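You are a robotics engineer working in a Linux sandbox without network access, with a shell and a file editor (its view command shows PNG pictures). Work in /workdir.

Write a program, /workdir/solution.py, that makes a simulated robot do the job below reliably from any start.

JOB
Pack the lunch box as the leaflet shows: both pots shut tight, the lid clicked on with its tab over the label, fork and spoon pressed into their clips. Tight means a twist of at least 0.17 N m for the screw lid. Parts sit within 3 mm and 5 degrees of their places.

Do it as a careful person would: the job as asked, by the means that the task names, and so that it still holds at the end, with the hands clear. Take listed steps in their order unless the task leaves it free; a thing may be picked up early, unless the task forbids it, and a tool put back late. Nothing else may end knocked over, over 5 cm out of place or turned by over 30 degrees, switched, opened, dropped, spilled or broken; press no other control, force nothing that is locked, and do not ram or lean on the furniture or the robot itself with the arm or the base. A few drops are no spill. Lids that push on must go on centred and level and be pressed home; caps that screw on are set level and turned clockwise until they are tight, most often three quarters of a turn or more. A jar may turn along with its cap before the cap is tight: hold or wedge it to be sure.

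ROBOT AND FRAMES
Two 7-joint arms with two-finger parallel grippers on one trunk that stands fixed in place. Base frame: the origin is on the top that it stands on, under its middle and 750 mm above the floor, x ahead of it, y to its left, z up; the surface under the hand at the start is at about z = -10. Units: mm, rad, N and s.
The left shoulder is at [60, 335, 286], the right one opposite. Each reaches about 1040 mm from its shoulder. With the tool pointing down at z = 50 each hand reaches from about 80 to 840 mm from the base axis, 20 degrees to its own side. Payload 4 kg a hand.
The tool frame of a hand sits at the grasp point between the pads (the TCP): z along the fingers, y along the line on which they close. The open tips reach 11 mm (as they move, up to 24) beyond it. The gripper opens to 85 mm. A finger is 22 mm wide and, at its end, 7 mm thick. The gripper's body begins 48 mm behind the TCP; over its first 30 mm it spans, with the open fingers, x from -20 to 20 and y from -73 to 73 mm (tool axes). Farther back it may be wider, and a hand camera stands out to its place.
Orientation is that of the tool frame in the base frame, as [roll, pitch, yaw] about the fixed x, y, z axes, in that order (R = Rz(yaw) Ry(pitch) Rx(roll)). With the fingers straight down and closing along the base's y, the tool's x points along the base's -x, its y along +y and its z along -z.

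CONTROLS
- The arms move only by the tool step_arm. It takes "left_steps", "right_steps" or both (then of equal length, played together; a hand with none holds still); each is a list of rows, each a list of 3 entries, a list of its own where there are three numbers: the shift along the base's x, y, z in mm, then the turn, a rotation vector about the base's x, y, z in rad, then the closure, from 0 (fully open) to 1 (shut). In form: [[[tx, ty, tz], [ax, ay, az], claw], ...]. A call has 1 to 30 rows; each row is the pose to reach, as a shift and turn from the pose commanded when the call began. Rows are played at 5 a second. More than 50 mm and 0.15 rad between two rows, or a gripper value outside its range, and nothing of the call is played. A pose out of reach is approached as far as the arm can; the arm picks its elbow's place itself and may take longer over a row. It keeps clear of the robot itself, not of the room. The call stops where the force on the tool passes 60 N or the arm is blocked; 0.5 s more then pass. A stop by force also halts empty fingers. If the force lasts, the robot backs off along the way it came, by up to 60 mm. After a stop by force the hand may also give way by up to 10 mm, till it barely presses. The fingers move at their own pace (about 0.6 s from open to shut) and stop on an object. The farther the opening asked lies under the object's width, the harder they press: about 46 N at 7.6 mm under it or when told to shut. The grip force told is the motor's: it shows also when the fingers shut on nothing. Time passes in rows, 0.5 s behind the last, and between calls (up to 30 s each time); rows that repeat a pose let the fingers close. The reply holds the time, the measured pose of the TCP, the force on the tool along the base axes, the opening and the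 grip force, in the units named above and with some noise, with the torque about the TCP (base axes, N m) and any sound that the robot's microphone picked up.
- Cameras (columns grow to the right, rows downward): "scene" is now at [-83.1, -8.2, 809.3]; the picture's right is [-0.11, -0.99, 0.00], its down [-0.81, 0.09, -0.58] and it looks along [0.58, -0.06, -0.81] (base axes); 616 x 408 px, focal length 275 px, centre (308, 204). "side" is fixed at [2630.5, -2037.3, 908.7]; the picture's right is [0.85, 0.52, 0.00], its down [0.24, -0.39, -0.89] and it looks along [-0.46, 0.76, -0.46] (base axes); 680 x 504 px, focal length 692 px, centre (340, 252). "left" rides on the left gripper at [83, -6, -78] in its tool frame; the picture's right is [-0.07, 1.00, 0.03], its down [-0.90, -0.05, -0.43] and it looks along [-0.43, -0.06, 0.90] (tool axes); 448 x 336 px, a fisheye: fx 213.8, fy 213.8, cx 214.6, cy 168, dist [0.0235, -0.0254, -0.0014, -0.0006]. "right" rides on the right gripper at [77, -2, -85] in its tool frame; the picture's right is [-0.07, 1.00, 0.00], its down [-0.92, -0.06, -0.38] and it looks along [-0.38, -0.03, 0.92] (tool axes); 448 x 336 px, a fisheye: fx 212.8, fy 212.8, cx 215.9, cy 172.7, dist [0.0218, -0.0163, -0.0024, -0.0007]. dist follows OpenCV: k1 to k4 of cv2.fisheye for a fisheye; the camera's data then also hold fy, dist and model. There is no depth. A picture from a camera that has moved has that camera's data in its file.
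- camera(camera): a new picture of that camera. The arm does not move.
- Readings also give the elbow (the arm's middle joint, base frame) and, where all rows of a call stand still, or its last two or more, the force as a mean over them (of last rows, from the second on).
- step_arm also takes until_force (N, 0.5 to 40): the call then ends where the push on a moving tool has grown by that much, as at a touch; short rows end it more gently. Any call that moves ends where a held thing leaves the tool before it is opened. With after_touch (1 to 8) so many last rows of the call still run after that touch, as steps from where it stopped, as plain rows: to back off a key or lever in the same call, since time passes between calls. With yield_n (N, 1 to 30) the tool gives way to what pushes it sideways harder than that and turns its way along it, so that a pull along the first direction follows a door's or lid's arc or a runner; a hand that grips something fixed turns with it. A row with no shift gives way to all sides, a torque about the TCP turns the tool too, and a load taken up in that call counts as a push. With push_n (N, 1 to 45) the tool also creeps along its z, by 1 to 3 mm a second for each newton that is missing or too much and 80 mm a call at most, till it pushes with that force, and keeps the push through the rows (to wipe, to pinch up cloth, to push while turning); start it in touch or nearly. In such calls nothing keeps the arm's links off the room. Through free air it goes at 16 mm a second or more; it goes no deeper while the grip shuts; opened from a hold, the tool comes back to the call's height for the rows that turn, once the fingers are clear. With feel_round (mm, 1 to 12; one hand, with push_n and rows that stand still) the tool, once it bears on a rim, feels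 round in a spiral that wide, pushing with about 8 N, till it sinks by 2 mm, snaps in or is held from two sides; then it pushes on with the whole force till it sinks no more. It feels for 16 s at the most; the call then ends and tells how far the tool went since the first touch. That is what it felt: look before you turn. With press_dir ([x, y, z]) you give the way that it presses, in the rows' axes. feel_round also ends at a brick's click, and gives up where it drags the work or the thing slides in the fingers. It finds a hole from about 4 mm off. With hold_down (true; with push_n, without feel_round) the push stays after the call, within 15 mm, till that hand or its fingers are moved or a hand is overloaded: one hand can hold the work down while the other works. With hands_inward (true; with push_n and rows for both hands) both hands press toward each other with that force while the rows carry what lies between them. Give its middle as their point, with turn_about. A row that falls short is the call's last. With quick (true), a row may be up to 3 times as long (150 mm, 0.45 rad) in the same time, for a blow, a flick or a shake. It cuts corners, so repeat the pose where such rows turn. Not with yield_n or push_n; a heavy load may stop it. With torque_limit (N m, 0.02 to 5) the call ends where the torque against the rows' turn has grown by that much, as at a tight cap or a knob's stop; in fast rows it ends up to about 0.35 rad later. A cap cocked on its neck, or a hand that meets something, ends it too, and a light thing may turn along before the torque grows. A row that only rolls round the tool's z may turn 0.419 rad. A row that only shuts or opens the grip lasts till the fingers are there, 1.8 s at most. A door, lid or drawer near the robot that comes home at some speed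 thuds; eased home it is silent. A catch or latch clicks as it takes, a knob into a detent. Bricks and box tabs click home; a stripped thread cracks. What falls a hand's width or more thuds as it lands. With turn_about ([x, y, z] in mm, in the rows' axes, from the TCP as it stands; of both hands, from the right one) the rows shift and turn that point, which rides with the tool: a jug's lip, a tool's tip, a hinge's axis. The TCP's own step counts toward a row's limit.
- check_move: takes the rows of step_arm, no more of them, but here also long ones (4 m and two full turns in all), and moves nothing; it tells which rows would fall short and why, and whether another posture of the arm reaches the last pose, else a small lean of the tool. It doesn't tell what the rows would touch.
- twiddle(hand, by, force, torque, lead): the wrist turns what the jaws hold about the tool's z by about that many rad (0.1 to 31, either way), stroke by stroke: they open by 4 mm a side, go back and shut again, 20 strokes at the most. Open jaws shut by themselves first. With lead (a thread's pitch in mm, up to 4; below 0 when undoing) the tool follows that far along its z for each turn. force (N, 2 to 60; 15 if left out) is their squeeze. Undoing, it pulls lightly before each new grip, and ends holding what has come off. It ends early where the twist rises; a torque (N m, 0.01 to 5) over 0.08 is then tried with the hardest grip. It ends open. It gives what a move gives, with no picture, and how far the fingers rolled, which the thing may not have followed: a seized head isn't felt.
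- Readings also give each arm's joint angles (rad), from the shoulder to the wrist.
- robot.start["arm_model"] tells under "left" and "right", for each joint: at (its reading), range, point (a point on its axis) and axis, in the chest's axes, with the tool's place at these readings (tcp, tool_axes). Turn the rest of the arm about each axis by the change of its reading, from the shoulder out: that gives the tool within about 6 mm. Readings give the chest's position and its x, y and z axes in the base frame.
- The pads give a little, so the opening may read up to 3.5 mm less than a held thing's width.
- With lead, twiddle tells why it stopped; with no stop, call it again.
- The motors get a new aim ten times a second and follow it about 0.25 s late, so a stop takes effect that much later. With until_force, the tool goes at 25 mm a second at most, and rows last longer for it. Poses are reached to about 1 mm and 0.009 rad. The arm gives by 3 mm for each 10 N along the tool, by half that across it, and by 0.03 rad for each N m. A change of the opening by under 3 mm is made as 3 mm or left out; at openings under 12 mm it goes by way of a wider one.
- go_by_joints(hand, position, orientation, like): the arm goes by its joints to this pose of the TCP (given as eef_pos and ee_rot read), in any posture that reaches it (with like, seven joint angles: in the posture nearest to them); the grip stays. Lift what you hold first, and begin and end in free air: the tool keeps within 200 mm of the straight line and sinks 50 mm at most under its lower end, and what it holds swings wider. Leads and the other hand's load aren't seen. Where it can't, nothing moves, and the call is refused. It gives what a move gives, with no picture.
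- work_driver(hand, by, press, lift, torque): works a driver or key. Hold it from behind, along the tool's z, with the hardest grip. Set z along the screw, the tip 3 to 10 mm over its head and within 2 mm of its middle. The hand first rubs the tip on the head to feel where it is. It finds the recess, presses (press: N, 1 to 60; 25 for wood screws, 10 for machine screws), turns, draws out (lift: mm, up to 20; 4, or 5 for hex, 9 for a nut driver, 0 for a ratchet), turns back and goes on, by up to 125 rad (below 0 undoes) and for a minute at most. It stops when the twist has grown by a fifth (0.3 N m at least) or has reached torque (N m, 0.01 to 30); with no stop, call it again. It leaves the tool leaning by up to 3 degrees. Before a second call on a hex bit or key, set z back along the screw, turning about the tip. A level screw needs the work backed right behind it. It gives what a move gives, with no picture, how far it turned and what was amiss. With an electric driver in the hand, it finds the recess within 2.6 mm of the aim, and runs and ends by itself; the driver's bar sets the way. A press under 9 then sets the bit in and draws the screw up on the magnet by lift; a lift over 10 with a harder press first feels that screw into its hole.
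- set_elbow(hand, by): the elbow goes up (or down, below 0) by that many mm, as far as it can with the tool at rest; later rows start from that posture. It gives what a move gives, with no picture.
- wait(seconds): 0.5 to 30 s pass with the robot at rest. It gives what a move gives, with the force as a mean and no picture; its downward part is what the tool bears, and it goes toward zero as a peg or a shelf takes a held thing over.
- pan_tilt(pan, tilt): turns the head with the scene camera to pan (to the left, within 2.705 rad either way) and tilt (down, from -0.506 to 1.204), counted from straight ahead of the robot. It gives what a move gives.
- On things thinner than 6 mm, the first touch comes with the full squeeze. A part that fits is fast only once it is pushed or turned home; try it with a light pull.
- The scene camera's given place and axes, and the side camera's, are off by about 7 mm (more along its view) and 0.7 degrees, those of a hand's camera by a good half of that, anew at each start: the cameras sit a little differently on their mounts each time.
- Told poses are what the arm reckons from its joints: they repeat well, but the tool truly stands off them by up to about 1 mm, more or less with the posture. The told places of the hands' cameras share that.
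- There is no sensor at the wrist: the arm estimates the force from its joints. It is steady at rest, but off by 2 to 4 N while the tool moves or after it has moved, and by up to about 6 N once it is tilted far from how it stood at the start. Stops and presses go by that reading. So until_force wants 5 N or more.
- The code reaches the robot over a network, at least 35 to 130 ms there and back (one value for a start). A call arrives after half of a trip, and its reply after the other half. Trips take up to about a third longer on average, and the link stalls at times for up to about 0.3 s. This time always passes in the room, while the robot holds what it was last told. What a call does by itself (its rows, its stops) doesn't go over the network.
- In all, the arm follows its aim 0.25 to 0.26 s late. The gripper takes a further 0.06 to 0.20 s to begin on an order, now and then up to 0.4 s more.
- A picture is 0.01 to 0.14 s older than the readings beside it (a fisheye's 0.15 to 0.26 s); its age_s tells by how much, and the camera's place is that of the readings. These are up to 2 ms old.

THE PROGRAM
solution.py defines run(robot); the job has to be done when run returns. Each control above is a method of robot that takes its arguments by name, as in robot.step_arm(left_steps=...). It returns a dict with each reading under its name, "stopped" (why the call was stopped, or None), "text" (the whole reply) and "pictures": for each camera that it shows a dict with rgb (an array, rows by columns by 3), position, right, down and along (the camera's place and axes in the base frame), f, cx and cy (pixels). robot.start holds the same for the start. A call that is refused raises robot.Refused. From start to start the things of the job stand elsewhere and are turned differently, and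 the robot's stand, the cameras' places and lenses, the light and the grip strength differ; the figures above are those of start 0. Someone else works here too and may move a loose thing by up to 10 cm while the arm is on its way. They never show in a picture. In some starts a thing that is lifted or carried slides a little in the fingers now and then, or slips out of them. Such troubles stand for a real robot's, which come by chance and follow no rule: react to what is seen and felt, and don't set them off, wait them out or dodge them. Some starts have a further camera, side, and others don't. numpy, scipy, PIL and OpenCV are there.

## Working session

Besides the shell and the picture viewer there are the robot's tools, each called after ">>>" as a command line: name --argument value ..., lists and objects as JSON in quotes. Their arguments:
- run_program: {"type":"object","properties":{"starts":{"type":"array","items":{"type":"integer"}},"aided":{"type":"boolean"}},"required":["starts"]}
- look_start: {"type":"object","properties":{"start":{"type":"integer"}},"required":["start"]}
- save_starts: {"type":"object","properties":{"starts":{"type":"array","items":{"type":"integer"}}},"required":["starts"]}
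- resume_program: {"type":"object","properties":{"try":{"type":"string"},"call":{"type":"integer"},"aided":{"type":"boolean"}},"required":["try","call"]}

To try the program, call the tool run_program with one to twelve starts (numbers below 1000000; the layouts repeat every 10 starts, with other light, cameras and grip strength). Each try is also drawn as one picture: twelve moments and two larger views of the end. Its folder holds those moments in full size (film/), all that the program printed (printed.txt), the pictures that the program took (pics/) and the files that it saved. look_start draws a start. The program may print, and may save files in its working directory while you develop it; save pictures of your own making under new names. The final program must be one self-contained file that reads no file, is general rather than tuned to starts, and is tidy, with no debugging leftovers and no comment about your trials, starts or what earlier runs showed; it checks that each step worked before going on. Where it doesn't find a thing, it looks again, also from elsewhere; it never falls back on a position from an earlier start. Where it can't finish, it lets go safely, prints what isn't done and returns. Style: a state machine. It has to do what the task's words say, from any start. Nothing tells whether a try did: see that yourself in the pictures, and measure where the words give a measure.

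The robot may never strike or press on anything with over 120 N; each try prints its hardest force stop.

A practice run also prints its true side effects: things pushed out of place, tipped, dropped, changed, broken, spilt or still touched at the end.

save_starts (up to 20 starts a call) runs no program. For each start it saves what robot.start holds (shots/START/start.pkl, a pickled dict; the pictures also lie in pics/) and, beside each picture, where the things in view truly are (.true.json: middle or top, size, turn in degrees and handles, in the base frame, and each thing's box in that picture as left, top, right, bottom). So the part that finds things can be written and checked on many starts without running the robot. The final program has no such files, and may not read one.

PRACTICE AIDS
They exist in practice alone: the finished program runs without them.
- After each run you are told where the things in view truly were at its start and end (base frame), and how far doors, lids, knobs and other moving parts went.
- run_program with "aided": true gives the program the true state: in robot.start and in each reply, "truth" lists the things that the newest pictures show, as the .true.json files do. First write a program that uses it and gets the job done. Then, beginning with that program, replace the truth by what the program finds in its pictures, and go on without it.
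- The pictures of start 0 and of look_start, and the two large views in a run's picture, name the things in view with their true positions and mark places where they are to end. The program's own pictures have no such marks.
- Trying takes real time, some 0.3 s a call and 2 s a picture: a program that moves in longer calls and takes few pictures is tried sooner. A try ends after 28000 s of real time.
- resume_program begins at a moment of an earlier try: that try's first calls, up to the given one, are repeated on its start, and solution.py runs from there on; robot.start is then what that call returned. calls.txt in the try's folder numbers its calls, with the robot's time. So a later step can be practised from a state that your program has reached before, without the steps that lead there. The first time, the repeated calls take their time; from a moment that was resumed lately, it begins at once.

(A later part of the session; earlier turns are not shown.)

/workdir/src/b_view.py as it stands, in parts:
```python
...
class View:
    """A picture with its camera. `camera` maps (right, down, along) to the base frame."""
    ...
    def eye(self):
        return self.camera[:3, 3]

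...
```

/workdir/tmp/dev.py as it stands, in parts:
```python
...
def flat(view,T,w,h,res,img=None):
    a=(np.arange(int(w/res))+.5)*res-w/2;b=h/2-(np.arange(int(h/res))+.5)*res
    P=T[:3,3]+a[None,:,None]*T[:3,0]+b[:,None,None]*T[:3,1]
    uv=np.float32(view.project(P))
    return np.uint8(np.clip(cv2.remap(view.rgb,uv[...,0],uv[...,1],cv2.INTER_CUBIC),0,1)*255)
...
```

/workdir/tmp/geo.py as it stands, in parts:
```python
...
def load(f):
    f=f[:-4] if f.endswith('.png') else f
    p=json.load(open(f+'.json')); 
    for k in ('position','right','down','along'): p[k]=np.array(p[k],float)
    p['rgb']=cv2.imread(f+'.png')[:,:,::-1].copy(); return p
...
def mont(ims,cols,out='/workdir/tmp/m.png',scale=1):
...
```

View /workdir/tmp/m.png

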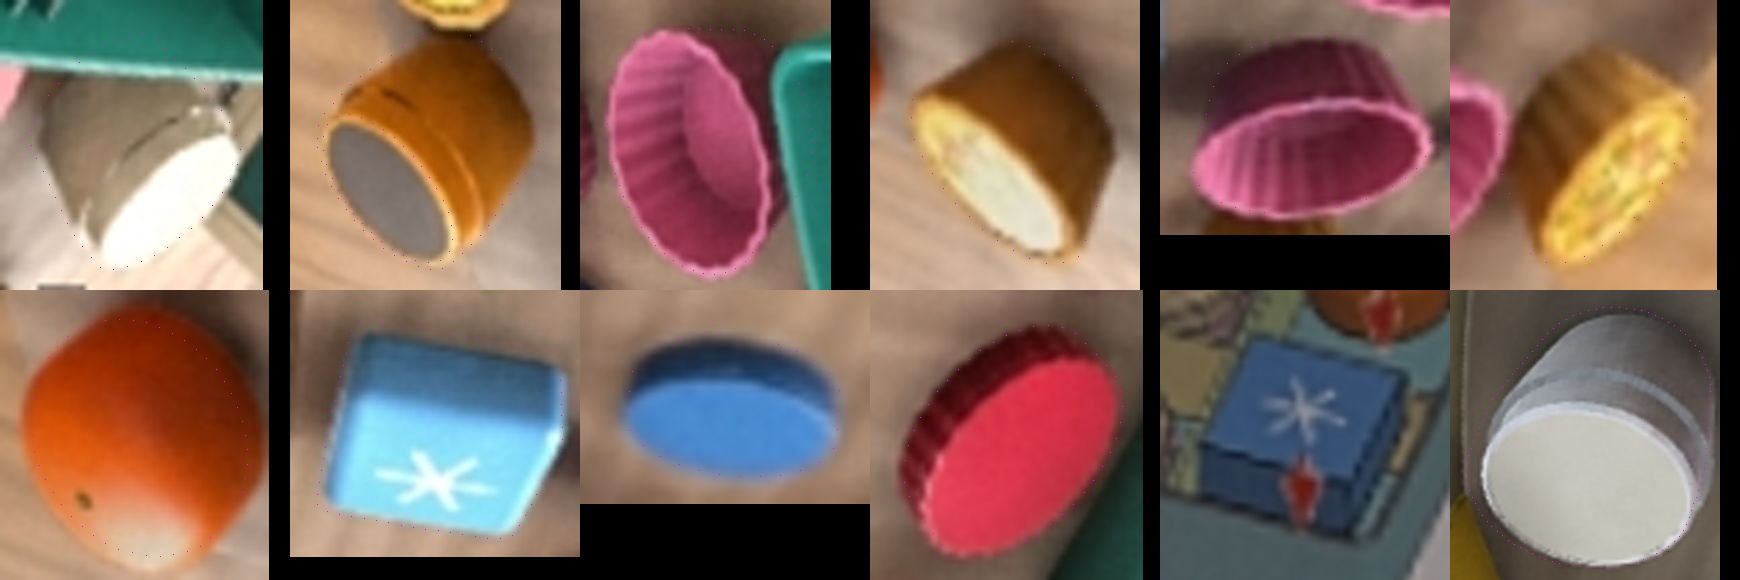

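```bash
cd /workdir && ls && cat build.sh && cat src/a_geom.py src/b_view.py
```

```text
__pycache__
build.sh
exp
explib.py
pics
runs
shots
solution.py
src
start0
tmp
#!/bin/bash
# build.sh [experiment file]
cat /workdir/src/[a-z]_*.py $1 > /workdir/solution.py && python3 -m py_compile /workdir/solution.py; date
import cv2
import numpy as np
from scipy.optimize import least_squares
from scipy.spatial.transform import Rotation

PI = np.pi
UP = np.array([0.0, 0.0, 1.0])


# ---------------------------------------------------------------------------
# Geometry. A pose is a 4 x 4 matrix, in mm.
# ---------------------------------------------------------------------------

def pose(place=(0, 0, 0), turn=(0, 0, 0)):
    T = np.eye(4)
    T[:3, :3] = cv2.Rodrigues(np.array(turn, float))[0]
    T[:3, 3] = place
    return T


def level(place, yaw=0.0):
    return pose(place, (0, 0, yaw))


def hand_pose(place, yaw):
    """Fingers straight down, the camera standing out in the direction yaw."""
    return level(place, yaw) @ pose(turn=(PI, 0, 0))


def raised(T, by):
    return pose((0, 0, by)) @ T


def at_height(T, z):
    return raised(T, z - T[2, 3])


def nudged(T, step):
    """T shifted by step[:3] and turned about its origin by step[3:], in base axes."""
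    N = pose(T[:3, 3] + step[:3], step[3:6])
    N[:3, :3] = N[:3, :3] @ T[:3, :3]
    return N


def difference(A, B):
    """The step for which nudged(A, step) is B."""
    turn = Rotation.from_matrix(B[:3, :3] @ A[:3, :3].T).as_rotvec()
    return np.r_[B[:3, 3] - A[:3, 3], turn]


def apply(T, points):
    return np.asarray(points, float) @ T[:3, :3].T + T[:3, 3]


def yaw_of(T):
    return np.arctan2(T[1, 0], T[0, 0])


def tilt_of(T):
    return np.arccos(np.clip(T[2, 2], -1, 1))


def wrap(angle, period=2 * PI):
    return (angle + period / 2) % period - period / 2


def norm(v):
    return np.linalg.norm(v, axis=-1)


def unit(v):
    return v / (norm(v)[..., None] + 1e-12)


def ramp(v, zero, one):
    return np.clip((v - zero) / (one - zero), 0, 1)


inverse = np.linalg.inv


def block(xs, ys, zs):
    return np.array([[x, y, z] for x in xs for y in ys for z in zs], float)


def turned(*profile):
    """Corner points of a body of revolution, from (radius, height) pairs."""
    a = np.arange(40) * PI / 20
    return np.vstack([np.c_[r * np.cos(a), r * np.sin(a), np.full(40, z)] for r, z in profile])


def rounded(half_x, half_y, radius, z):
    """Corner points of a rectangle with round corners."""
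    points = []
    for k, (sx, sy) in enumerate(((1, 1), (-1, 1), (-1, -1), (1, -1))):
        for a in (k + np.linspace(0, 1, 5)) * PI / 2:
            points.append((sx * (half_x - radius) + radius * np.cos(a),
                           sy * (half_y - radius) + radius * np.sin(a), z))
    return np.array(points)


# ---------------------------------------------------------------------------
# Pictures
# ---------------------------------------------------------------------------

# Middle and half width of the hue in degrees, least saturation.
HUES = {"teal": (182, 28, 0.30), "yellow": (45, 13, 0.56), "green": (85, 22, 0.42),
        "orange": (26, 12, 0.60), "pink": (338, 17, 0.36), "red": (358, 12, 0.52),
        "blue": (219, 13, 0.42), "ice": (208, 17, 0.22), "purple": (272, 26, 0.24),
        "crust": (36, 16, 0.47)}


class View:
    """A picture with its camera. `camera` maps (right, down, along) to the base frame."""

    def __init__(self, picture, mount_error=np.eye(4), gain=(1, 1, 1)):
        self.rgb = picture["rgb"].astype(np.float32) * np.float32(gain) / 255
        self.told = pose(picture["position"])
        axes = np.array([picture["right"], picture["down"], picture["along"]], float).T
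        self.told[:3, :3] = Rotation.from_matrix(axes).as_matrix()
        self.camera = self.told @ mount_error
        self.focal = np.array([picture["f"], picture.get("fy", picture["f"])], float)
        self.centre = np.array([picture["cx"], picture["cy"]], float) - 0.5
        self.dist = picture["dist"] if picture.get("model") == "fisheye" else None
        lit = (cv2.blur(self.rgb.max(2), (3, 3)) > 0.035).astype(np.uint8)
        lit = cv2.morphologyEx(lit, cv2.MORPH_CLOSE, np.ones((15, 15), np.uint8))
        self.clear = cv2.erode(lit, np.ones((7, 7), np.uint8)).astype(np.float32)
        self.masks = {}

    @property
    def eye(self):
        return self.camera[:3, 3]

    def stretch(self, angle):
        k, s = self.dist, angle * angle
        return 1 + s * (k[0] + s * (k[1] + s * (k[2] + s * k[3])))

    def project(self, points):
        c = (np.asarray(points, float) - self.eye) @ self.camera[:3, :3]
        if self.dist is None:
            return self.centre + self.focal * c[..., :2] / np.maximum(c[..., 2:], 1)
        r = np.hypot(c[..., 0], c[..., 1]) + 1e-9
        angle = np.minimum(np.arctan2(r, c[..., 2]), 1.45)
        return self.centre + self.focal * c[..., :2] * (angle * self.stretch(angle) / r)[..., None]

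    def own_rays(self, pixels):
        p = (np.asarray(pixels, float) - self.centre) / self.focal
        r = norm(p)[..., None] + 1e-12
        angle = np.arctan(r)
        if self.dist is not None:
            for _ in range(10):
                angle = np.minimum(r / self.stretch(angle), 1.45)
        return np.concatenate([np.sin(angle) * p / r, np.cos(angle)], -1)

    def on_level(self, pixels, z):
        rays = self.own_rays(pixels) @ self.camera[:3, :3].T
        return self.eye + rays * (z - self.eye[2]) / np.minimum(rays[..., 2:], -1e-3)

    def mask(self, colour):
        """How much each pixel looks like the colour, from 0 to 1."""
        if colour not in self.masks:
            hsv = cv2.cvtColor(cv2.GaussianBlur(self.rgb, (0, 0), 0.6), cv2.COLOR_RGB2HSV)
            hue, saturation, value = cv2.split(hsv)
            if colour == "white":
                m = ramp(saturation, 0.27, 0.17) * ramp(value, 0.35, 0.6)
            elif colour == "not teal":
                m = 1 - self.mask("teal") * ramp(saturation * value, 0.06, 0.14)
            elif colour == "dark":
                m = ramp(saturation, 0.6, 0.45) * ramp(value, 0.42, 0.3)
            else:
                middle, half, least = HUES[colour]
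                m = (ramp(abs(wrap(hue - middle, 360)), half + 4, half - 4)
                     * ramp(saturation, least - 0.08, least + 0.08) * ramp(value, 0.06, 0.14))
            self.masks[colour] = m.astype(np.float32)
        return self.masks[colour]

    def outline(self, corners, spacing=2.5):
        """Points on the outline of a convex body: two corners each and the share of the second."""
        rays = corners - self.eye
        ahead = unit(unit(rays).mean(0))
        across = unit(np.cross(ahead, self.camera[:3, 1] + 0.01 * self.camera[:3, 0]))
        flat = rays @ np.c_[across, np.cross(ahead, across)] / np.maximum(rays @ ahead, 1)[:, None]
        i = cv2.convexHull(np.float32(flat * 200), returnPoints=False)[:, 0]
        j = np.roll(i, -1)
        run = np.r_[0, np.cumsum(norm(unit(rays[i]) - unit(rays[j])) * self.focal[0] + 1e-9)]
        at = np.arange(min(spacing, run[-1]) / 2, run[-1], spacing)
        k = np.searchsorted(run, at) - 1
        t = (at - run[k]) / (run[k + 1] - run[k])
        near, far = norm(rays[i[k]]), norm(rays[j[k]])
        return i[k], j[k], (t * near / (t * near + (1 - t) * far))[:, None]

    def cover(self, bodies, margin=0):
        """The pixels that these convex bodies cover."""
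        covered = np.zeros(self.clear.shape, np.uint8)
        for corners in bodies:
            i, j, t = self.outline(corners)
            line = self.project(corners[i] * (1 - t) + corners[j] * t)
            cv2.fillPoly(covered, [np.int32(np.round(line * 8))], 1, shift=3)
        kernel = np.ones((2 * abs(margin) + 1,) * 2, np.uint8)
        return (cv2.dilate if margin > 0 else cv2.erode)(covered, kernel)


def sample(image, pixels):
    pixels = np.float32(pixels)
    return cv2.remap(image, pixels[..., 0], pixels[..., 1], cv2.INTER_LINEAR)


def find_edges(view, clear, colour, pixels, normals, reach):
    """Where the colour ends along each outward normal: offsets in pixels, found, visible."""
    s = np.arange(-reach - 4, reach + 4.1, 0.5)
    line = pixels[:, None] + s[None, :, None] * normals[:, None]
    side = (normals[:, ::-1] * (0.9, -0.9))[:, None]
    rgb = sum(sample(view.rgb, line + k * side) for k in (-1, 0, 1)) / 3
    mask = sum(sample(view.mask(colour), line + k * side) for k in (-1, 0, 1)) / 3
    free = sample(clear, line) > 0.99
    k = np.arange(8, len(s) - 8)
    fall = sum(mask[:, k - d] - mask[:, k + d] for d in (2, 3, 4, 5)) / 4
    slope = norm(rgb[:, k + 1] - rgb[:, k - 1])
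    score = fall * np.sqrt(slope) * np.exp(-0.5 * (s[k] / reach) ** 2)
    score *= free[:, k - 4] & free[:, k] & free[:, k + 4]
    best = score.argmax(1)
    rows = np.arange(len(pixels))
    around = rgb[rows[:, None], k[best][:, None] + np.arange(-4, 5)]
    change = unit(around[:, 6:].mean(1) - around[:, :3].mean(1))
    weight = np.maximum(((around[:, 2:] - around[:, :-2]) * change[:, None]).sum(2), 0) ** 2 + 1e-12
    offset = s[k[best]] + weight @ np.arange(-1.5, 1.6, 0.5) / weight.sum(1)
    found = (fall[rows, best] > 0.25) & (score[rows, best] > 0.02)
    return offset, found, free[:, len(s) // 2]


class Fit:
    """Parameters of a shape, fitted so that its outlines lie on the edges in some views.

    build(x, view) gives the shape as (colour, corners) of convex bodies; those without a colour
    only hide. `leeway` is how far each parameter is expected to be off; 0 keeps it fixed.
    `support` is the share of the visible outline that has an edge at its place."""

    def __init__(self, build, start, leeway, views, reaches=(8, 4, 2, 2), hidden=()):
        self.build, self.views, self.x = build, views, np.array(start, float)
        start, leeway = self.x.copy(), np.array(leeway, float)
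        steps = np.diag(leeway)[leeway > 0]
        clear = [v.clear * (1 - v.cover(hidden)) if len(hidden) else v.clear for v in views]
        u = np.zeros(len(steps))
        self.support, self.spread = 0.0, leeway
        for reach in reaches:
            self.pair_up(views, clear, reach)
            if sum(len(p[2]) for p in self.pairs) < 8:
                return
            slopes = np.array([(self.misses(self.x + 0.01 * d) - self.misses(self.x)) / 0.01
                               for d in steps]).T
            miss, before = self.misses(self.x), u
            for scale in np.geomspace(reach, max(reach / 5, 0.45), 8):
                weight = 1 / (1 + ((miss + slopes @ (u - before)) / scale) ** 2) ** 1.5
                normal = slopes.T @ (slopes * weight[:, None]) + np.eye(len(u))
                u = np.linalg.solve(normal, slopes.T @ (weight * (slopes @ before - miss)))
            self.x = start + u @ steps
        self.spread = np.sqrt(np.diag(inverse(normal))) @ steps
        self.support = (abs(self.misses(self.x)) < 1.0).sum() / max(self.visible, 20)

    def pair_up(self, views, clear, reach):
        self.pairs, self.visible = [], 0
        for view, free in zip(views, clear):
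            bodies = self.build(self.x, view)
            for n, (colour, corners) in enumerate(bodies):
                if colour is None:
                    continue
                i, j, t = view.outline(corners)
                points = corners[i] * (1 - t) + corners[j] * t
                pixels = view.project(points)
                along = unit(view.project(points + 0.1 * unit(corners[j] - corners[i])) - pixels)
                normals = along[:, ::-1] * (1, -1)
                others = [b for m, (c, b) in enumerate(bodies) if m != n and c in (colour, None)]
                own = free * (1 - view.cover(others)) if others else free
                offset, ok, visible = find_edges(view, own, colour, pixels, normals, reach)
                edges = pixels + offset[:, None] * normals
                self.pairs.append((view, n, i[ok], j[ok], t[ok], edges[ok], normals[ok]))
                self.visible += visible.sum()

    def misses(self, x):
        bodies = {view: self.build(x, view) for view in self.views}
        out = []
        for view, n, i, j, t, edges, normals in self.pairs:
            corners = bodies[view][n][1]
            pixels = view.project(corners[i] * (1 - t) + corners[j] * t)
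            out.append(((pixels - edges) * normals).sum(1))
        return np.concatenate(out)
```

```bash
cd /workdir && cat src/c_kinds.py src/e_hand.py exp/collect.py
```

```text
# ---------------------------------------------------------------------------
# The parts of the set, as coloured convex bodies at scale 1; the scale is measured.
# Each origin lies on the part's underside. The box's x points to the right of
# someone who faces the label.
# ---------------------------------------------------------------------------

def prism(half_x, half_y, radius, *heights):
    return np.vstack([rounded(half_x, half_y, radius, z) for z in heights])


def ellipse(middle, half_x, half_y, z):
    return turned((1, z)) * (half_x, half_y, 1) + (middle, 0, 0)


RIM = 51.0
POT = turned((20.5, 0), (22.5, 24), (21.5, 35))
CAP = turned((24, 0), (24, 11.4))
HANDLE = block((-38, 43), (-5.5, 5.5), (0, 8))
SHAPES = {
    "box": [("teal", prism(107.5, 74.5, 8, 0, RIM))],
    "long divider": [("yellow", block((-104.5, 104.5), (-1.4, 1.4), (0, 38)))],
    "short divider": [("green", block((-71.5, 71.5), (-1.4, 1.4), (0, 38)))],
    "raisin pot": [("orange", POT), ("dark", turned((19.5, 35)))],
    "dip pot": [("white", POT)],
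    "screw lid": [("red", CAP)],
    "snap lid": [("blue", CAP)],
    "baking cup": [("pink", turned((21, 0), (26.5, 21)))],
    "quiche": [("crust", turned((18, 0), (24, 23), (22, 25.5)))],
    "clementine": [("orange", turned(*[(24.5 * np.sin(a), 19.5 * (1 - np.cos(a)))
                                      for a in np.linspace(0.2, PI - 0.2, 11)]))],
    "ice pack": [("ice", prism(25.5, 25.5, 5, 0, 24.5))],
    "box lid": [("teal", prism(111.3, 77.7, 10, 0, 11)),
                ("white", block((-37.6, 37.6), (-6.4, 6.4), (12, 27.5)))]
    + [(colour, block((x - 4.2, x + 4.2), (y - 9, y + 9), (12, 22)))
       for colour, y in (("yellow", -44), ("purple", 44)) for x in (-47.3, 0)],
    "fork": [("yellow", HANDLE),
             ("yellow", np.vstack([block((43,), (-5.5, 5.5), (5, 8)),
                                   block((52,), (-10.4, 10.4), (5, 8)),
                                   block((82,), (-9, 9), (6, 8))]))],
    "spoon": [("purple", HANDLE),
              ("purple", np.vstack([ellipse(61.5, 19.7, 14.1, 8), ellipse(61.5, 13, 9, 3)]))],
}


def placed(kind, T, scale):
    return [(colour, apply(T, corners * scale)) for colour, corners in SHAPES[kind]]


def search(shape, views, ground, middle, span, yaws, count=3, cell=2.5):
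    """The best (score, level pose) at which the shape's colours show, about a middle."""
    radius = max(norm(corners[:, :2]).max() for _, corners in shape)
    half, n = int((radius + 12) / cell), int(span / cell)
    axis = np.arange(-n - half, n + half + 1) * cell
    xs, ys = np.meshgrid(middle[0] + axis, middle[1] + axis)
    layers = []
    for colour in dict(shape):
        bodies = [corners for c, corners in shape if c == colour]
        heights = np.vstack(bodies)[:, 2]
        levels = ground + heights.min() + np.ptp(heights) * np.array([0.25, 0.85])
        total, seen = 0, 0.02
        for view in views:
            low, high = (view.project(np.dstack([xs, ys, np.full_like(xs, z)])) for z in levels)
            clear = sample(view.clear, low) * sample(view.clear, high)
            mask = np.minimum(sample(view.mask(colour), low), sample(view.mask(colour), high))
            total, seen = total + clear * mask, seen + clear
        layers.append((np.float32(total / seen), bodies))
    scores = []
    for yaw in yaws:
        score = 0
        for layer, bodies in layers:
            inside = np.zeros((2 * half + 1,) * 2, np.uint8)
            for corners in bodies:
                flat = apply(level((0, 0, 0), yaw), corners)[:, :2] / cell + half
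                cv2.fillConvexPoly(inside, cv2.convexHull(np.int32(np.round(flat * 8))), 1, shift=3)
            away = cv2.distanceTransform(1 - inside, cv2.DIST_L2, 3) * cell
            ring = (away > 4) & (away < 11)
            pattern = np.float32(inside / inside.sum() - ring / ring.sum())
            score = score + cv2.matchTemplate(layer, pattern, cv2.TM_CCORR) / len(layers)
        scores.append(score)
    best, which, found = np.max(scores, 0), np.argmax(scores, 0), []
    for _ in range(count):
        row, column = np.unravel_index(best.argmax(), best.shape)
        place = (middle[0] + (column - n) * cell, middle[1] + (row - n) * cell, ground)
        found.append((float(best[row, column]), level(place, yaws[which[row, column]])))
        cv2.circle(best, (int(column), int(row)), int(1.2 * radius / cell), -1, -1)
    return found


# ---------------------------------------------------------------------------
# The arms
# ---------------------------------------------------------------------------

class Trouble(Exception):
    """A step did not go as it should."""


class Link:
    """The robot, with its newest readings."""

    def __init__(self, robot):
        self.robot, self.readings = robot, dict(robot.start)

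    def call(self, control, **arguments):
        try:
            reply = getattr(self.robot, control)(**arguments)
        except self.robot.Refused as refusal:
            raise Trouble(f"{control} was refused: {refusal}")
        self.readings.update(reply)
        return reply


def tip_reach(gap):
    """How far the finger tips lie beyond the TCP at this opening."""
    return np.sqrt(57.5 ** 2 - (gap / 2 - 5.5) ** 2) - 33.0


def gripper(gap):
    """The gripper as convex bodies in the tool frame; the two pads come first."""
    y, z = gap / 2, tip_reach(gap)
    finger = [prism(11, 18.75, 4.8, y, y + 6.6)[:, [0, 2, 1]] + (0, 0, z - 18.75),
              block((-7.5, 7.5), (y + 6, y + 14), (z - 46, z - 9)),
              np.vstack([block((-19.5, 19.5), (y + 1, y + 14), (z - 50, z - 38)),
                         block((-19.5, 19.5), (6, 20), (-83, -72))]),
              np.vstack([block((-14, 14), (y + 13, y + 31), (z - 57, z - 45)),
                         block((-14, 14), (25, 68), (-85,))])]
    palm = block((-38, 38), (-40, 40), (-140, -65))
    return [body * (1, side, 1) for body in finger for side in (1, -1)] + [palm]


class Hand:
    OPEN = 85.0

    def __init__(self, link, side):
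        self.link, self.side = link, side
        self.sign = 1 if side == "left" else -1
        joints = np.array(link.readings["arm_model"][side]["point"], float)
        self.shoulder = np.r_[joints[0, :2], joints[1, 2]] + link.readings["chest position"]
        self.length = norm(joints[3] - joints[1]) + norm(joints[5] - joints[3])
        self.wrist = norm(link.readings["arm_model"][side]["tcp"] - joints[5])
        self.asked = min(self.gap, self.OPEN)
        self.mount_error, self.gain = np.eye(4), np.ones(3)

    def read(self, name):
        return np.array(self.link.readings[f"{self.side}_{name}"], float)

    @property
    def tcp(self):
        return pose(self.read("eef_pos"), Rotation.from_euler("xyz", self.read("ee_rot")).as_rotvec())

    @property
    def gap(self):
        return float(self.read("finger_gap"))

    def spare_reach(self, T):
        return self.length - norm(T[:3, 3] - self.wrist * T[:3, 2] - self.shoulder)

    def bearing(self, place):
        return np.arctan2(place[1] - self.shoulder[1], place[0] - self.shoulder[0])

    def winding(self, T):
        """About how far the last joint stands from its middle at this pose, anticlockwise."""
        return wrap(yaw_of(T) - self.bearing(T[:3, 3]))

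    def path(self, goals, pace):
        poses, now = [], self.tcp
        wound = -self.sign * self.read("joint angles")[6]
        wound += wrap(self.winding(now) - wound)
        for goal in goals:
            spin = self.winding(goal) - wound + self.bearing(goal[:3, 3]) - self.bearing(now[:3, 3])
            if abs(wrap(spin)) < 0.2:
                spin = wrap(spin)
            step = difference(nudged(now, np.r_[0, 0, 0, 0, 0, spin]), goal)
            lean = level((0, 0, 0), -spin)[:3, :3] @ step[3:]
            rows = max(norm(step[:3]) / pace, (abs(spin) + norm(lean)) / 0.145)
            speeds = np.r_[0.4, np.ones(int(np.ceil(rows - 0.8))), 0.4]
            for t in np.cumsum(speeds) / speeds.sum():
                poses.append(nudged(nudged(now, t * np.r_[step[:3], lean]), np.r_[0, 0, 0, 0, 0, t * spin]))
            now, wound = goal, self.winding(goal)
        return poses

    def rows(self, steps, **options):
        claw = float(np.clip(1 - self.asked / self.OPEN, 0, 1))
        rows = [[list(map(float, s[:3])), list(map(float, s[3:])), claw] for s in steps]
        return self.link.call("step_arm", **{f"{self.side}_steps": rows}, **options)

    def go(self, *goals, gap=None, pace=45):
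        """Through free air along these poses."""
        self.asked = self.asked if gap is None else gap
        poses, origin = self.path(goals, pace), self.tcp
        for first in range(0, len(poses), 21):
            part = poses[first:first + 21]
            reply = self.rows([difference(origin, T) for T in part])
            if reply["stopped"]:
                raise Trouble(f"the {self.side} arm was stopped: {reply['stopped']}")
            origin = part[-1]
        miss = difference(self.tcp, goals[-1])
        if norm(miss[:3]) > 15 or norm(miss[3:]) > 0.08:
            raise Trouble(f"the {self.side} arm fell short by {norm(miss[:3]):.0f} mm")

    def look(self):
        picture = self.link.call("camera", camera=self.side)["pictures"][self.side]
        return View(picture, self.mount_error, self.gain)

import pickle
def run(robot):
    link=Link(robot);L=Hand(link,'left');R=Hand(link,'right');LOG=[]
    T=robot.start['truth']
    lid=[t for t in T if t['name']=='lunch box lid'][0];cup=[t for t in T if t['name']=='baking cup'][0]
    sc=lid['size'][0]/223;a=np.radians(cup['yaw'])
    bx=apply(level(cup['centre'],a),np.array([-169.5,45.1,0])*sc);bx[2]=lid['foot_top_z'][0]
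    B=level(bx,a)
    def shot(h,tag):
        o=robot.camera(camera=h.side)
        LOG.append(dict(tag=tag,side=h.side,pic=o['pictures'][h.side],tcp=h.tcp,gap=h.gap,q=h.read('joint angles')))
    def go(h,*G,**k):
        try: h.go(*G,**k)
        except Trouble as e: print('TROUBLE',e)
        d=difference(h.tcp,G[-1])
        ERR.append(d)
    ERR=[]
    for h in (L,R):
        q=h.read('joint angles');r=link.call('set_elbow',hand=h.side,by=150);print(q,h.read('joint angles'),r['time'],r['text'][-150:] if h is R else '')
    for h,o in((L,R),(R,L)):
        pk=apply(B,[o.sign*300,-120,300]);go(o,at_height(o.tcp,300),hand_pose(pk,o.bearing(pk)));print(o.side,o.read('joint angles'),o.read('elbow'))
        p=apply(B,[h.sign*150,-10,240]);p2=apply(B,[0,0,115])
        for r in (-2.4,-.8,.8,2.4):
            go(h,hand_pose(p,h.bearing(p)+h.sign*r));shot(h,'high')
        for r in (2.4,.8,-.8,-2.4):
            go(h,hand_pose(p2,h.bearing(p2)+h.sign*r));shot(h,'low')
        for x,y,z in((h.sign*90,120,270),(0,110,250)):
            go(h,hand_pose(apply(B,[x,y,z]),a-PI/2)@pose(turn=(0,-.6,0)));shot(h,'leaf')
        G=hand_pose(apply(B,[0,-10,70]),a-PI/2)
        go(h,raised(G,80),G)
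        for g in (85,50,12):
            h.asked=g;h.rows([np.zeros(6)]);shot(h,'finger')
        h.asked=85
        for t in T:
            c=np.array(t['centre']);c[2]=t['foot_top_z'][1]
            if (apply(inverse(B),c)[0]>60)!=(h is L): continue
            yaw=a-PI/2
            if t['size'][0]>100:
                yaw=min((np.radians(t['yaw'])+k*PI for k in(0,1)),key=lambda y:abs(wrap(y-h.bearing(c))))
            G=hand_pose(c,yaw)@pose((-30,0,0));G[2,3]=bx[2]+(100 if t['size'][0]>200 else 75)
            go(h,at_height(h.tcp,100),at_height(G,100),G);shot(h,t['name'])
    print(np.std(ERR,0),np.abs(ERR).max(0))
    pickle.dump(dict(truth=T,box=B,scale=sc,log=LOG),open('log.pkl','wb'))
```

```bash
cd /workdir && cat tmp/dev.py tmp/t5.py tmp/t6.py tmp/t7.py tmp/t1.py; nproc; free -g
```

```text
import glob as _g
for _f in sorted(_g.glob('/workdir/src/[a-y]_*.py')): exec(compile(open(_f).read(),_f,'exec'))
import pickle, json, glob, sys, time
from geo import mont, save
np.set_printoptions(precision=2,suppress=True,linewidth=200)
def draw(view,bodies,fit=None,size=400,pad=12,full=False):
    pts=[]
    for c,b in bodies:
        i,j,t=view.outline(b);pts.append(view.project(b[i]*(1-t)+b[j]*t))
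    A=np.vstack(pts) if pts else np.zeros((1,2));H,W=view.clear.shape
    lo=np.clip(A.min(0)-pad,0,[W-20,H-20]).astype(int);hi=np.clip(A.max(0)+pad,lo+20,[W,H]).astype(int)
    if full: lo=np.array([0,0]);hi=np.array([W,H])
    k=size/max(hi-lo)
    im=cv2.resize(np.uint8(np.clip(view.rgb*(0.6+0.4*view.clear[...,None]),0,1)*255)[lo[1]:hi[1],lo[0]:hi[0]],None,fx=k,fy=k,interpolation=cv2.INTER_CUBIC)
    f=lambda p:tuple(int(a) for a in np.round((p-lo+.5)*k-.5))
    if fit:
        for pr in fit.pairs:
            if pr[0] is view:
                for e in pr[5]: cv2.circle(im,f(e),1,(0,0,0),-1)
    for p in A: cv2.circle(im,f(p),1 if size>300 else 0,(255,0,255),-1)
    return im
def flat(view,T,w,h,res,img=None):
    a=(np.arange(int(w/res))+.5)*res-w/2;b=h/2-(np.arange(int(h/res))+.5)*res
    P=T[:3,3]+a[None,:,None]*T[:3,0]+b[:,None,None]*T[:3,1]
    uv=np.float32(view.project(P))
    return np.uint8(np.clip(cv2.remap(view.rgb,uv[...,0],uv[...,1],cv2.INTER_CUBIC),0,1)*255)
def grid(im,w,h,res,step=10):
    for a in range(-int(w/2//step)*step,int(w/2)+1,step):
        for b in range(-int(h/2//step)*step,int(h/2)+1,step):
            cv2.circle(im,(int((a+w/2)/res),int((h/2-b)/res)),2 if a==0 or b==0 else 1,(255,0,0),-1)
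    return im
RUNS=['005_start10','004_start11','004_start12','005_start3','005_start4','005_start15','005_start6','005_start7','005_start8','005_start9']
def loadrun(r): return pickle.load(open(f'/workdir/runs/{r}/log.pkl','rb'))
def hview(l,M,gain=(1,1,1)):
    v=View(l['pic'],M,gain);v.tcp=l['tcp'];v.gap=l['gap']
    v.clear*=1-v.cover([apply(l['tcp'],b) for b in gripper(l['gap'])],2);return v
NAME={'mini quiche':'quiche','lunch box lid':'box lid','lunch fork':'fork','lunch spoon':'spoon'}
def truepose(t,sc):
    k=NAME.get(t['name'],t['name'])
    T=level(t['centre'],np.radians(t['yaw']))
    V=np.vstack([c for _,c in SHAPES[k]]);mid=(V.min(0)+V.max(0))/2
    if k=='box lid': mid[1]=-4.3
    return k,T@pose(-mid*sc)
from dev import *
CAL=pickle.load(open('cal.pkl','rb'));ims=[]
def pads(g,dy=0,dz=0):
    t=tip_reach(g)+dz;out=[]
    for s in(1,-1):
        r=rounded(11,18.75,4.8,0)
        pad=np.vstack([np.c_[r[:,0],np.full(20,dy+s*(g/2+d)),r[:,1]+t-18.75] for d in(0,6.6)])
        out+=[('not teal',pad),(None,block((-9,9),(s*(g/2+6),s*(g/2+16)),(t-8,t-50))),(None,block((-19,19),(s*(g/2-1),s*(g/2+16)),(t-35,t-60)))]
    return out
A=[];C2={}
mode=sys.argv[1]
for r in RUNS:
  D=loadrun(r);B=D['box'];sc=D['scale']
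  for side in('left','right'):
    LL=[l for l in D['log'] if l['side']==side]
    V=[]
    for k in eval(sys.argv[2]):
        v=View(LL[k]['pic']);v.l=LL[k];V.append(v)
    def build(x,v):
        b=[('teal',apply(level(x[:3],x[3]),prism(107.5*x[4],74.5*x[4]+x[13],8,0,-RIM*x[4])))]
        if v.l['tag']=='finger': b=[(c,apply(v.l['tcp'],p)) for c,p in pads(v.l['gap'],x[11],x[12])]
        W=v.told@inverse(v.told@pose(x[5:8],x[8:11]))
        return [(c,apply(W,p)) for c,p in b]
    fr=[2,3] if mode=='free' else [0,0] if mode=='fix' else [2,0]
    f=Fit(build,[*B[:2,3],B[2,3]+RIM,yaw_of(B),1.01,0,0,0,0,0,0,0,0,0],[10,10,10,.1,.03,3,3,5,.006,.006,.006,*fr,.5],V,(12,6,3,2,2))
    x=f.x;C2[r,side]=pose(x[5:8],x[8:11])
    d=difference(CAL[r,side],C2[r,side])
    A.append([*x[:2],(x[2]-B[2,3])/sc,np.degrees(x[3]),100*x[4]/sc,*x[11:14],*d[:3],*d[3:]*1000])
A=np.array(A);print('mean',A.mean(0)[2:]);print('sd  ',A.std(0)[2:]);print('L-R',(A[::2]-A[1::2]).std(0)[:5],f.spread[5:11]*[1,1,1,1000,1000,1000])
if mode=='fix':pickle.dump(C2,open('cal2.pkl','wb'))
from dev import *
import collections
CAL=pickle.load(open('cal2.pkl','rb'));ims=collections.defaultdict(list);E=collections.defaultdict(list);H=collections.defaultdict(list)
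for r in RUNS:
  D=loadrun(r);B=D['box'];sc=D['scale']
  for side in('left','right'):
    LL=[l for l in D['log'] if l['side']==side][13:]
    TT=[t for t in D['truth'] if (apply(inverse(B),t['centre'])[0]>60)==(side=='left')]
    for l,t in zip(LL,TT):
        k,T=truepose(t,sc);v=hview(l,CAL[r,side])
        if k not in('fork','spoon'):T[2,3]=B[2,3]
        build=lambda x,v:placed(k,nudged(T,x),sc*(1+x[6]))
        f=Fit(build,np.zeros(7),[3,3,0,0,0,.05,.03 if t['size'][0]<60 else 0],[v],(4,2,2))
        if f.support>.3:
            E[k].append([*f.x[:2],np.degrees(f.x[5]),f.x[6]*100,f.support])
            m=(v.cover([build(f.x,v)[0][1]],-1)*v.clear)>0
            if m.sum()>10:
                hsv=cv2.cvtColor(v.rgb,cv2.COLOR_RGB2HSV)[m];hsv[:,0]=(hsv[:,0]+60)%360-60
                H[k].append(np.percentile(hsv,[10,50,90],axis=0).T.ravel())
        if len(ims[k])<=RUNS.index(r): ims[k].append(draw(v,build(f.x,v),None,150,6))
for k in E: e=np.array(E[k]);print(f'{k:14s}',len(e),e.mean(0),e.std(0))
for k in H: e=np.array(H[k]);print(f'{k:14s}','h',e[:,0].min().round(),e[:,1].min().round(),e[:,1].max().round(),e[:,2].max().round(),'s',np.array([e[:,3].min(),e[:,4].min(),e[:,4].max(),e[:,5].max()]),'v',np.array([e[:,6].min(),e[:,7].min(),e[:,8].max()]))
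mont(sum([ims[k] for k in ('dip pot','raisin pot','quiche','baking cup','clementine','ice pack','screw lid')],[]),10)
from dev import *
import collections
CAL=pickle.load(open('cal2.pkl','rb'));E=collections.defaultdict(list);ims=[]
M={'baking cup':(lambda p:[('pink',turned((p[0],0),(p[1],p[2])))],[20,26.5,21]),
'quiche':(lambda p:[('crust',turned((p[0],0),(p[1],p[2]),(p[3],p[4])))],[18,24,22,23,25]),
'clementine':(lambda p:[('orange',turned(*[(p[0]*np.sin(a)**p[2],p[1]/2*(1-np.cos(a))) for a in np.linspace(.2,PI-.2,11)]))],[24.5,39,1]),
'ice pack':(lambda p:[('ice',np.vstack([prism(p[0],p[0],p[1],p[3],p[2]-p[3]),prism(p[0]-p[3],p[0]-p[3],p[1]-p[3],0,p[2])]))],[25.5,5,24.5,2]),
'snap lid':(lambda p:[('blue',turned((p[0],0),(p[1],p[2])))],[24,24,11]),
'screw lid':(lambda p:[('red',turned((p[0],0),(p[1],p[2])))],[24,24,11]),
'raisin pot':(lambda p:[('orange',turned((p[0],0),(p[1],24),(p[2],p[3])))],[20.5,22.5,21,35]),
'box lid':(lambda p:[('teal',np.vstack([prism(p[0],p[1],10,0,p[2]-1),rounded(p[0]-1,p[1]-1,9,p[2])])),('white',block((-p[3],p[3]),(-p[4],p[4]),(p[2]+1,p[5])))],[111.3,77.7,11.5,37.6,6.4,27.5]),
}
for r in RUNS:
  D=loadrun(r);B=D['box'];sc=D['scale']
  VV={s:[hview(l,CAL[r,s]) for l in D['log'] if l['side']==s and l['tag'] not in('high','leaf')] for s in('left','right')}
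  for t in D['truth']:
    k,T=truepose(t,sc);T[2,3]=B[2,3]
    if r==RUNS[9] and t['size'][0]<60 and len(ims)<10:
        v=max([v for v in VV['left'] if sample(v.clear,v.project(apply(T,block((-25,25),(-25,25),(0,35))))[None]).min()>.9],key=lambda v:norm((v.eye-T[:3,3])[:2])/v.eye[2]**2)
        ims.append(draw(v,placed(k,T,sc),None,290,5))
    if k not in M: continue
    g,p0=M[k];V=[v for v in VV['right' if k=='box lid' else 'left'] if norm(v.eye-T[:3,3])<280]
    f=Fit(lambda x,v:[(c,apply(nudged(T,np.r_[x[:2],0,0,0,x[2]]),b*sc)) for c,b in g(x[3:])],[0,0,0,*p0],[2,2,.02]+[1]*len(p0),V,(3,2,2))
    if f.support>.5:E[k].append([*f.x,f.support])
for k in E: print(k,np.median(E[k],0),np.std(E[k],0))
Q=[View(p) for p in pickle.load(open('Q3.pkl','rb'))]
o=np.array([192.6,-330,270]);u=np.array([-0.074,0.997,0]);v=np.array([0.503,0.037,-0.864]);n=np.array([0.861,0.064,0.504])
T=np.eye(4);T[:3,0]=u;T[:3,1]=-v;T[:3,2]=n;T[:3,3]=o+387*u+200*v
ims.append(flat(Q[3],T,29,29,.1))
ims.append(draw(Q[35],placed('dip pot',level((364,30,2)),1),None,290,5))
mont(ims,6)
from dev import *
for i in range(20):
    s=pickle.load(open(f'../shots/{i}/start.pkl','rb'))
    T=json.load(open(f'../shots/{i}/pics/000_scene.true.json'))['things']
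    lid=[t for t in T if t['name']=='lunch box lid'][0];cup=[t for t in T if t['name']=='baking cup'][0]
    sc=lid['size'][0]/223
    bx=apply(level(cup['centre'],np.radians(cup['yaw'])),np.array([-169.5,45.1,0])*sc)
    V=[View(s['pictures']['scene'])];t0=time.time()
    fmt=lambda r:[(round(a,2),int(T[0,3]),int(T[1,3]),int(np.degrees(yaw_of(T)))) for a,T in r]
    print(i,bx[:2].round(),cup['yaw'],fmt(search(SHAPES['box'],V,4,(450,0),600,np.arange(0,PI,.1),2,5)),lid['centre'][:2],lid['yaw'],fmt(search(SHAPES['box lid'],V,4,(450,0),600,np.arange(0,2*PI,.1),2,4)),round(time.time()-t0,1))
2
               total        used        free      shared  buff/cache   available
Mem:               3           0           3           0           0           3
Swap:              0           0           0
```

View /workdir/start0/pics/000_scene.png

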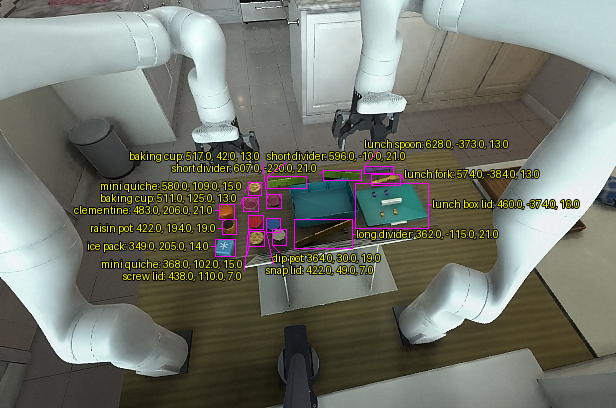

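```bash
cd /workdir/tmp && cat geo.py | head -60; ls; cat > t8.py <<'E'
from dev import *
Q=[View(p) for p in pickle.load(open('Q3.pkl','rb'))]
o=np.array([192.6,-330,270]);u=np.array([-0.074,0.997,0]);v=np.array([0.503,0.037,-0.864]);n=np.array([0.861,0.064,0.504])
T=np.eye(4);T[:3,0]=u;T[:3,1]=-v;T[:3,2]=n;T[:3,3]=o+230*u+150*v
print(len(Q))
mont([flat(Q[k],T,460,300,.6) for k in range(6)],2)
E
python3 t8.py
```

```text
import numpy as np, cv2, json, pickle, glob
def load(f):
    f=f[:-4] if f.endswith('.png') else f
    p=json.load(open(f+'.json')); 
    for k in ('position','right','down','along'): p[k]=np.array(p[k],float)
    p['rgb']=cv2.imread(f+'.png')[:,:,::-1].copy(); return p
def axes(p): return np.array([p['right'],p['down'],p['along']],float)
def project(p,P):
    c=(np.asarray(P,float)-p['position'])@axes(p).T
    if p.get('model')=='fisheye':
        r=np.hypot(c[...,0],c[...,1])+1e-9; th=np.arctan2(r,c[...,2]); k=p['dist'];t2=th*th
        d=th*(1+t2*(k[0]+t2*(k[1]+t2*(k[2]+t2*k[3]))))
        return np.stack([p['cx']+p['f']*d*c[...,0]/r,p['cy']+p['fy']*d*c[...,1]/r],-1)
    return np.stack([p['cx']+p['f']*c[...,0]/c[...,2],p['cy']+p['f']*c[...,1]/c[...,2]],-1)
def rays(p,uv):
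    uv=np.asarray(uv,float)
    x=(uv[...,0]-p['cx'])/p['f'];y=(uv[...,1]-p['cy'])/p.get('fy',p['f'])
    if p.get('model')=='fisheye':
        d=np.hypot(x,y)+1e-12;th=d.copy();k=p['dist']
        for _ in range(12):
            t2=th*th;th=d/(1+t2*(k[0]+t2*(k[1]+t2*(k[2]+t2*k[3]))))
        c=np.stack([np.sin(th)*x/d,np.sin(th)*y/d,np.cos(th)],-1)
    else:
        c=np.stack([x,y,np.ones_like(x)],-1);c/=np.linalg.norm(c,axis=-1,keepdims=True)
    return c@axes(p)
def tri(obs):
    A=np.zeros((3,3));b=np.zeros(3)
    for p,uv in obs:
        d=rays(p,uv);M=np.eye(3)-np.outer(d,d);A+=M;b+=M@p['position']
    X=np.linalg.solve(A,b)
    return X,[np.round(project(p,X)-uv,1) for p,uv in obs]
def onz(p,uv,z):
    d=rays(p,uv);return p['position']+d*((z-p['position'][2])/d[...,2])[...,None]
def rect(p,o,u,v,w,h,res):
    a=np.arange(int(w/res))*res;b=np.arange(int(h/res))*res
    P=np.array(o,float)+a[None,:,None]*np.array(u,float)+b[:,None,None]*np.array(v,float)
    uv=project(p,P).astype(np.float32)
    return cv2.remap(p['rgb'],uv[...,0],uv[...,1],cv2.INTER_CUBIC)
def save(im,f='/workdir/tmp/m.png'): cv2.imwrite(f,im[:,:,::-1])
def mont(ims,cols,out='/workdir/tmp/m.png',scale=1):
    ims=[cv2.resize(i,None,fx=scale,fy=scale,interpolation=cv2.INTER_CUBIC) if scale!=1 else i for i in ims]
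    h=max(i.shape[0] for i in ims);w=max(i.shape[1] for i in ims)
    rows=(len(ims)+cols-1)//cols
    M=np.zeros((rows*h,cols*w,3),np.uint8)
    for k,i in enumerate(ims):
        M[k//cols*h:k//cols*h+i.shape[0],k%cols*w:k%cols*w+i.shape[1]]=i
    save(M,out)
Q3.pkl
T3.pkl
ba.py
cal.pkl
cal2.pkl
col.py
dev.py
geo.py
m.png
m1.py
m2.py
m3.py
mont.py
ov0.png
ov1.png
t1.py
t2.py
t3.py
t4.py
t5.py
t6.py
t7.py
51
```

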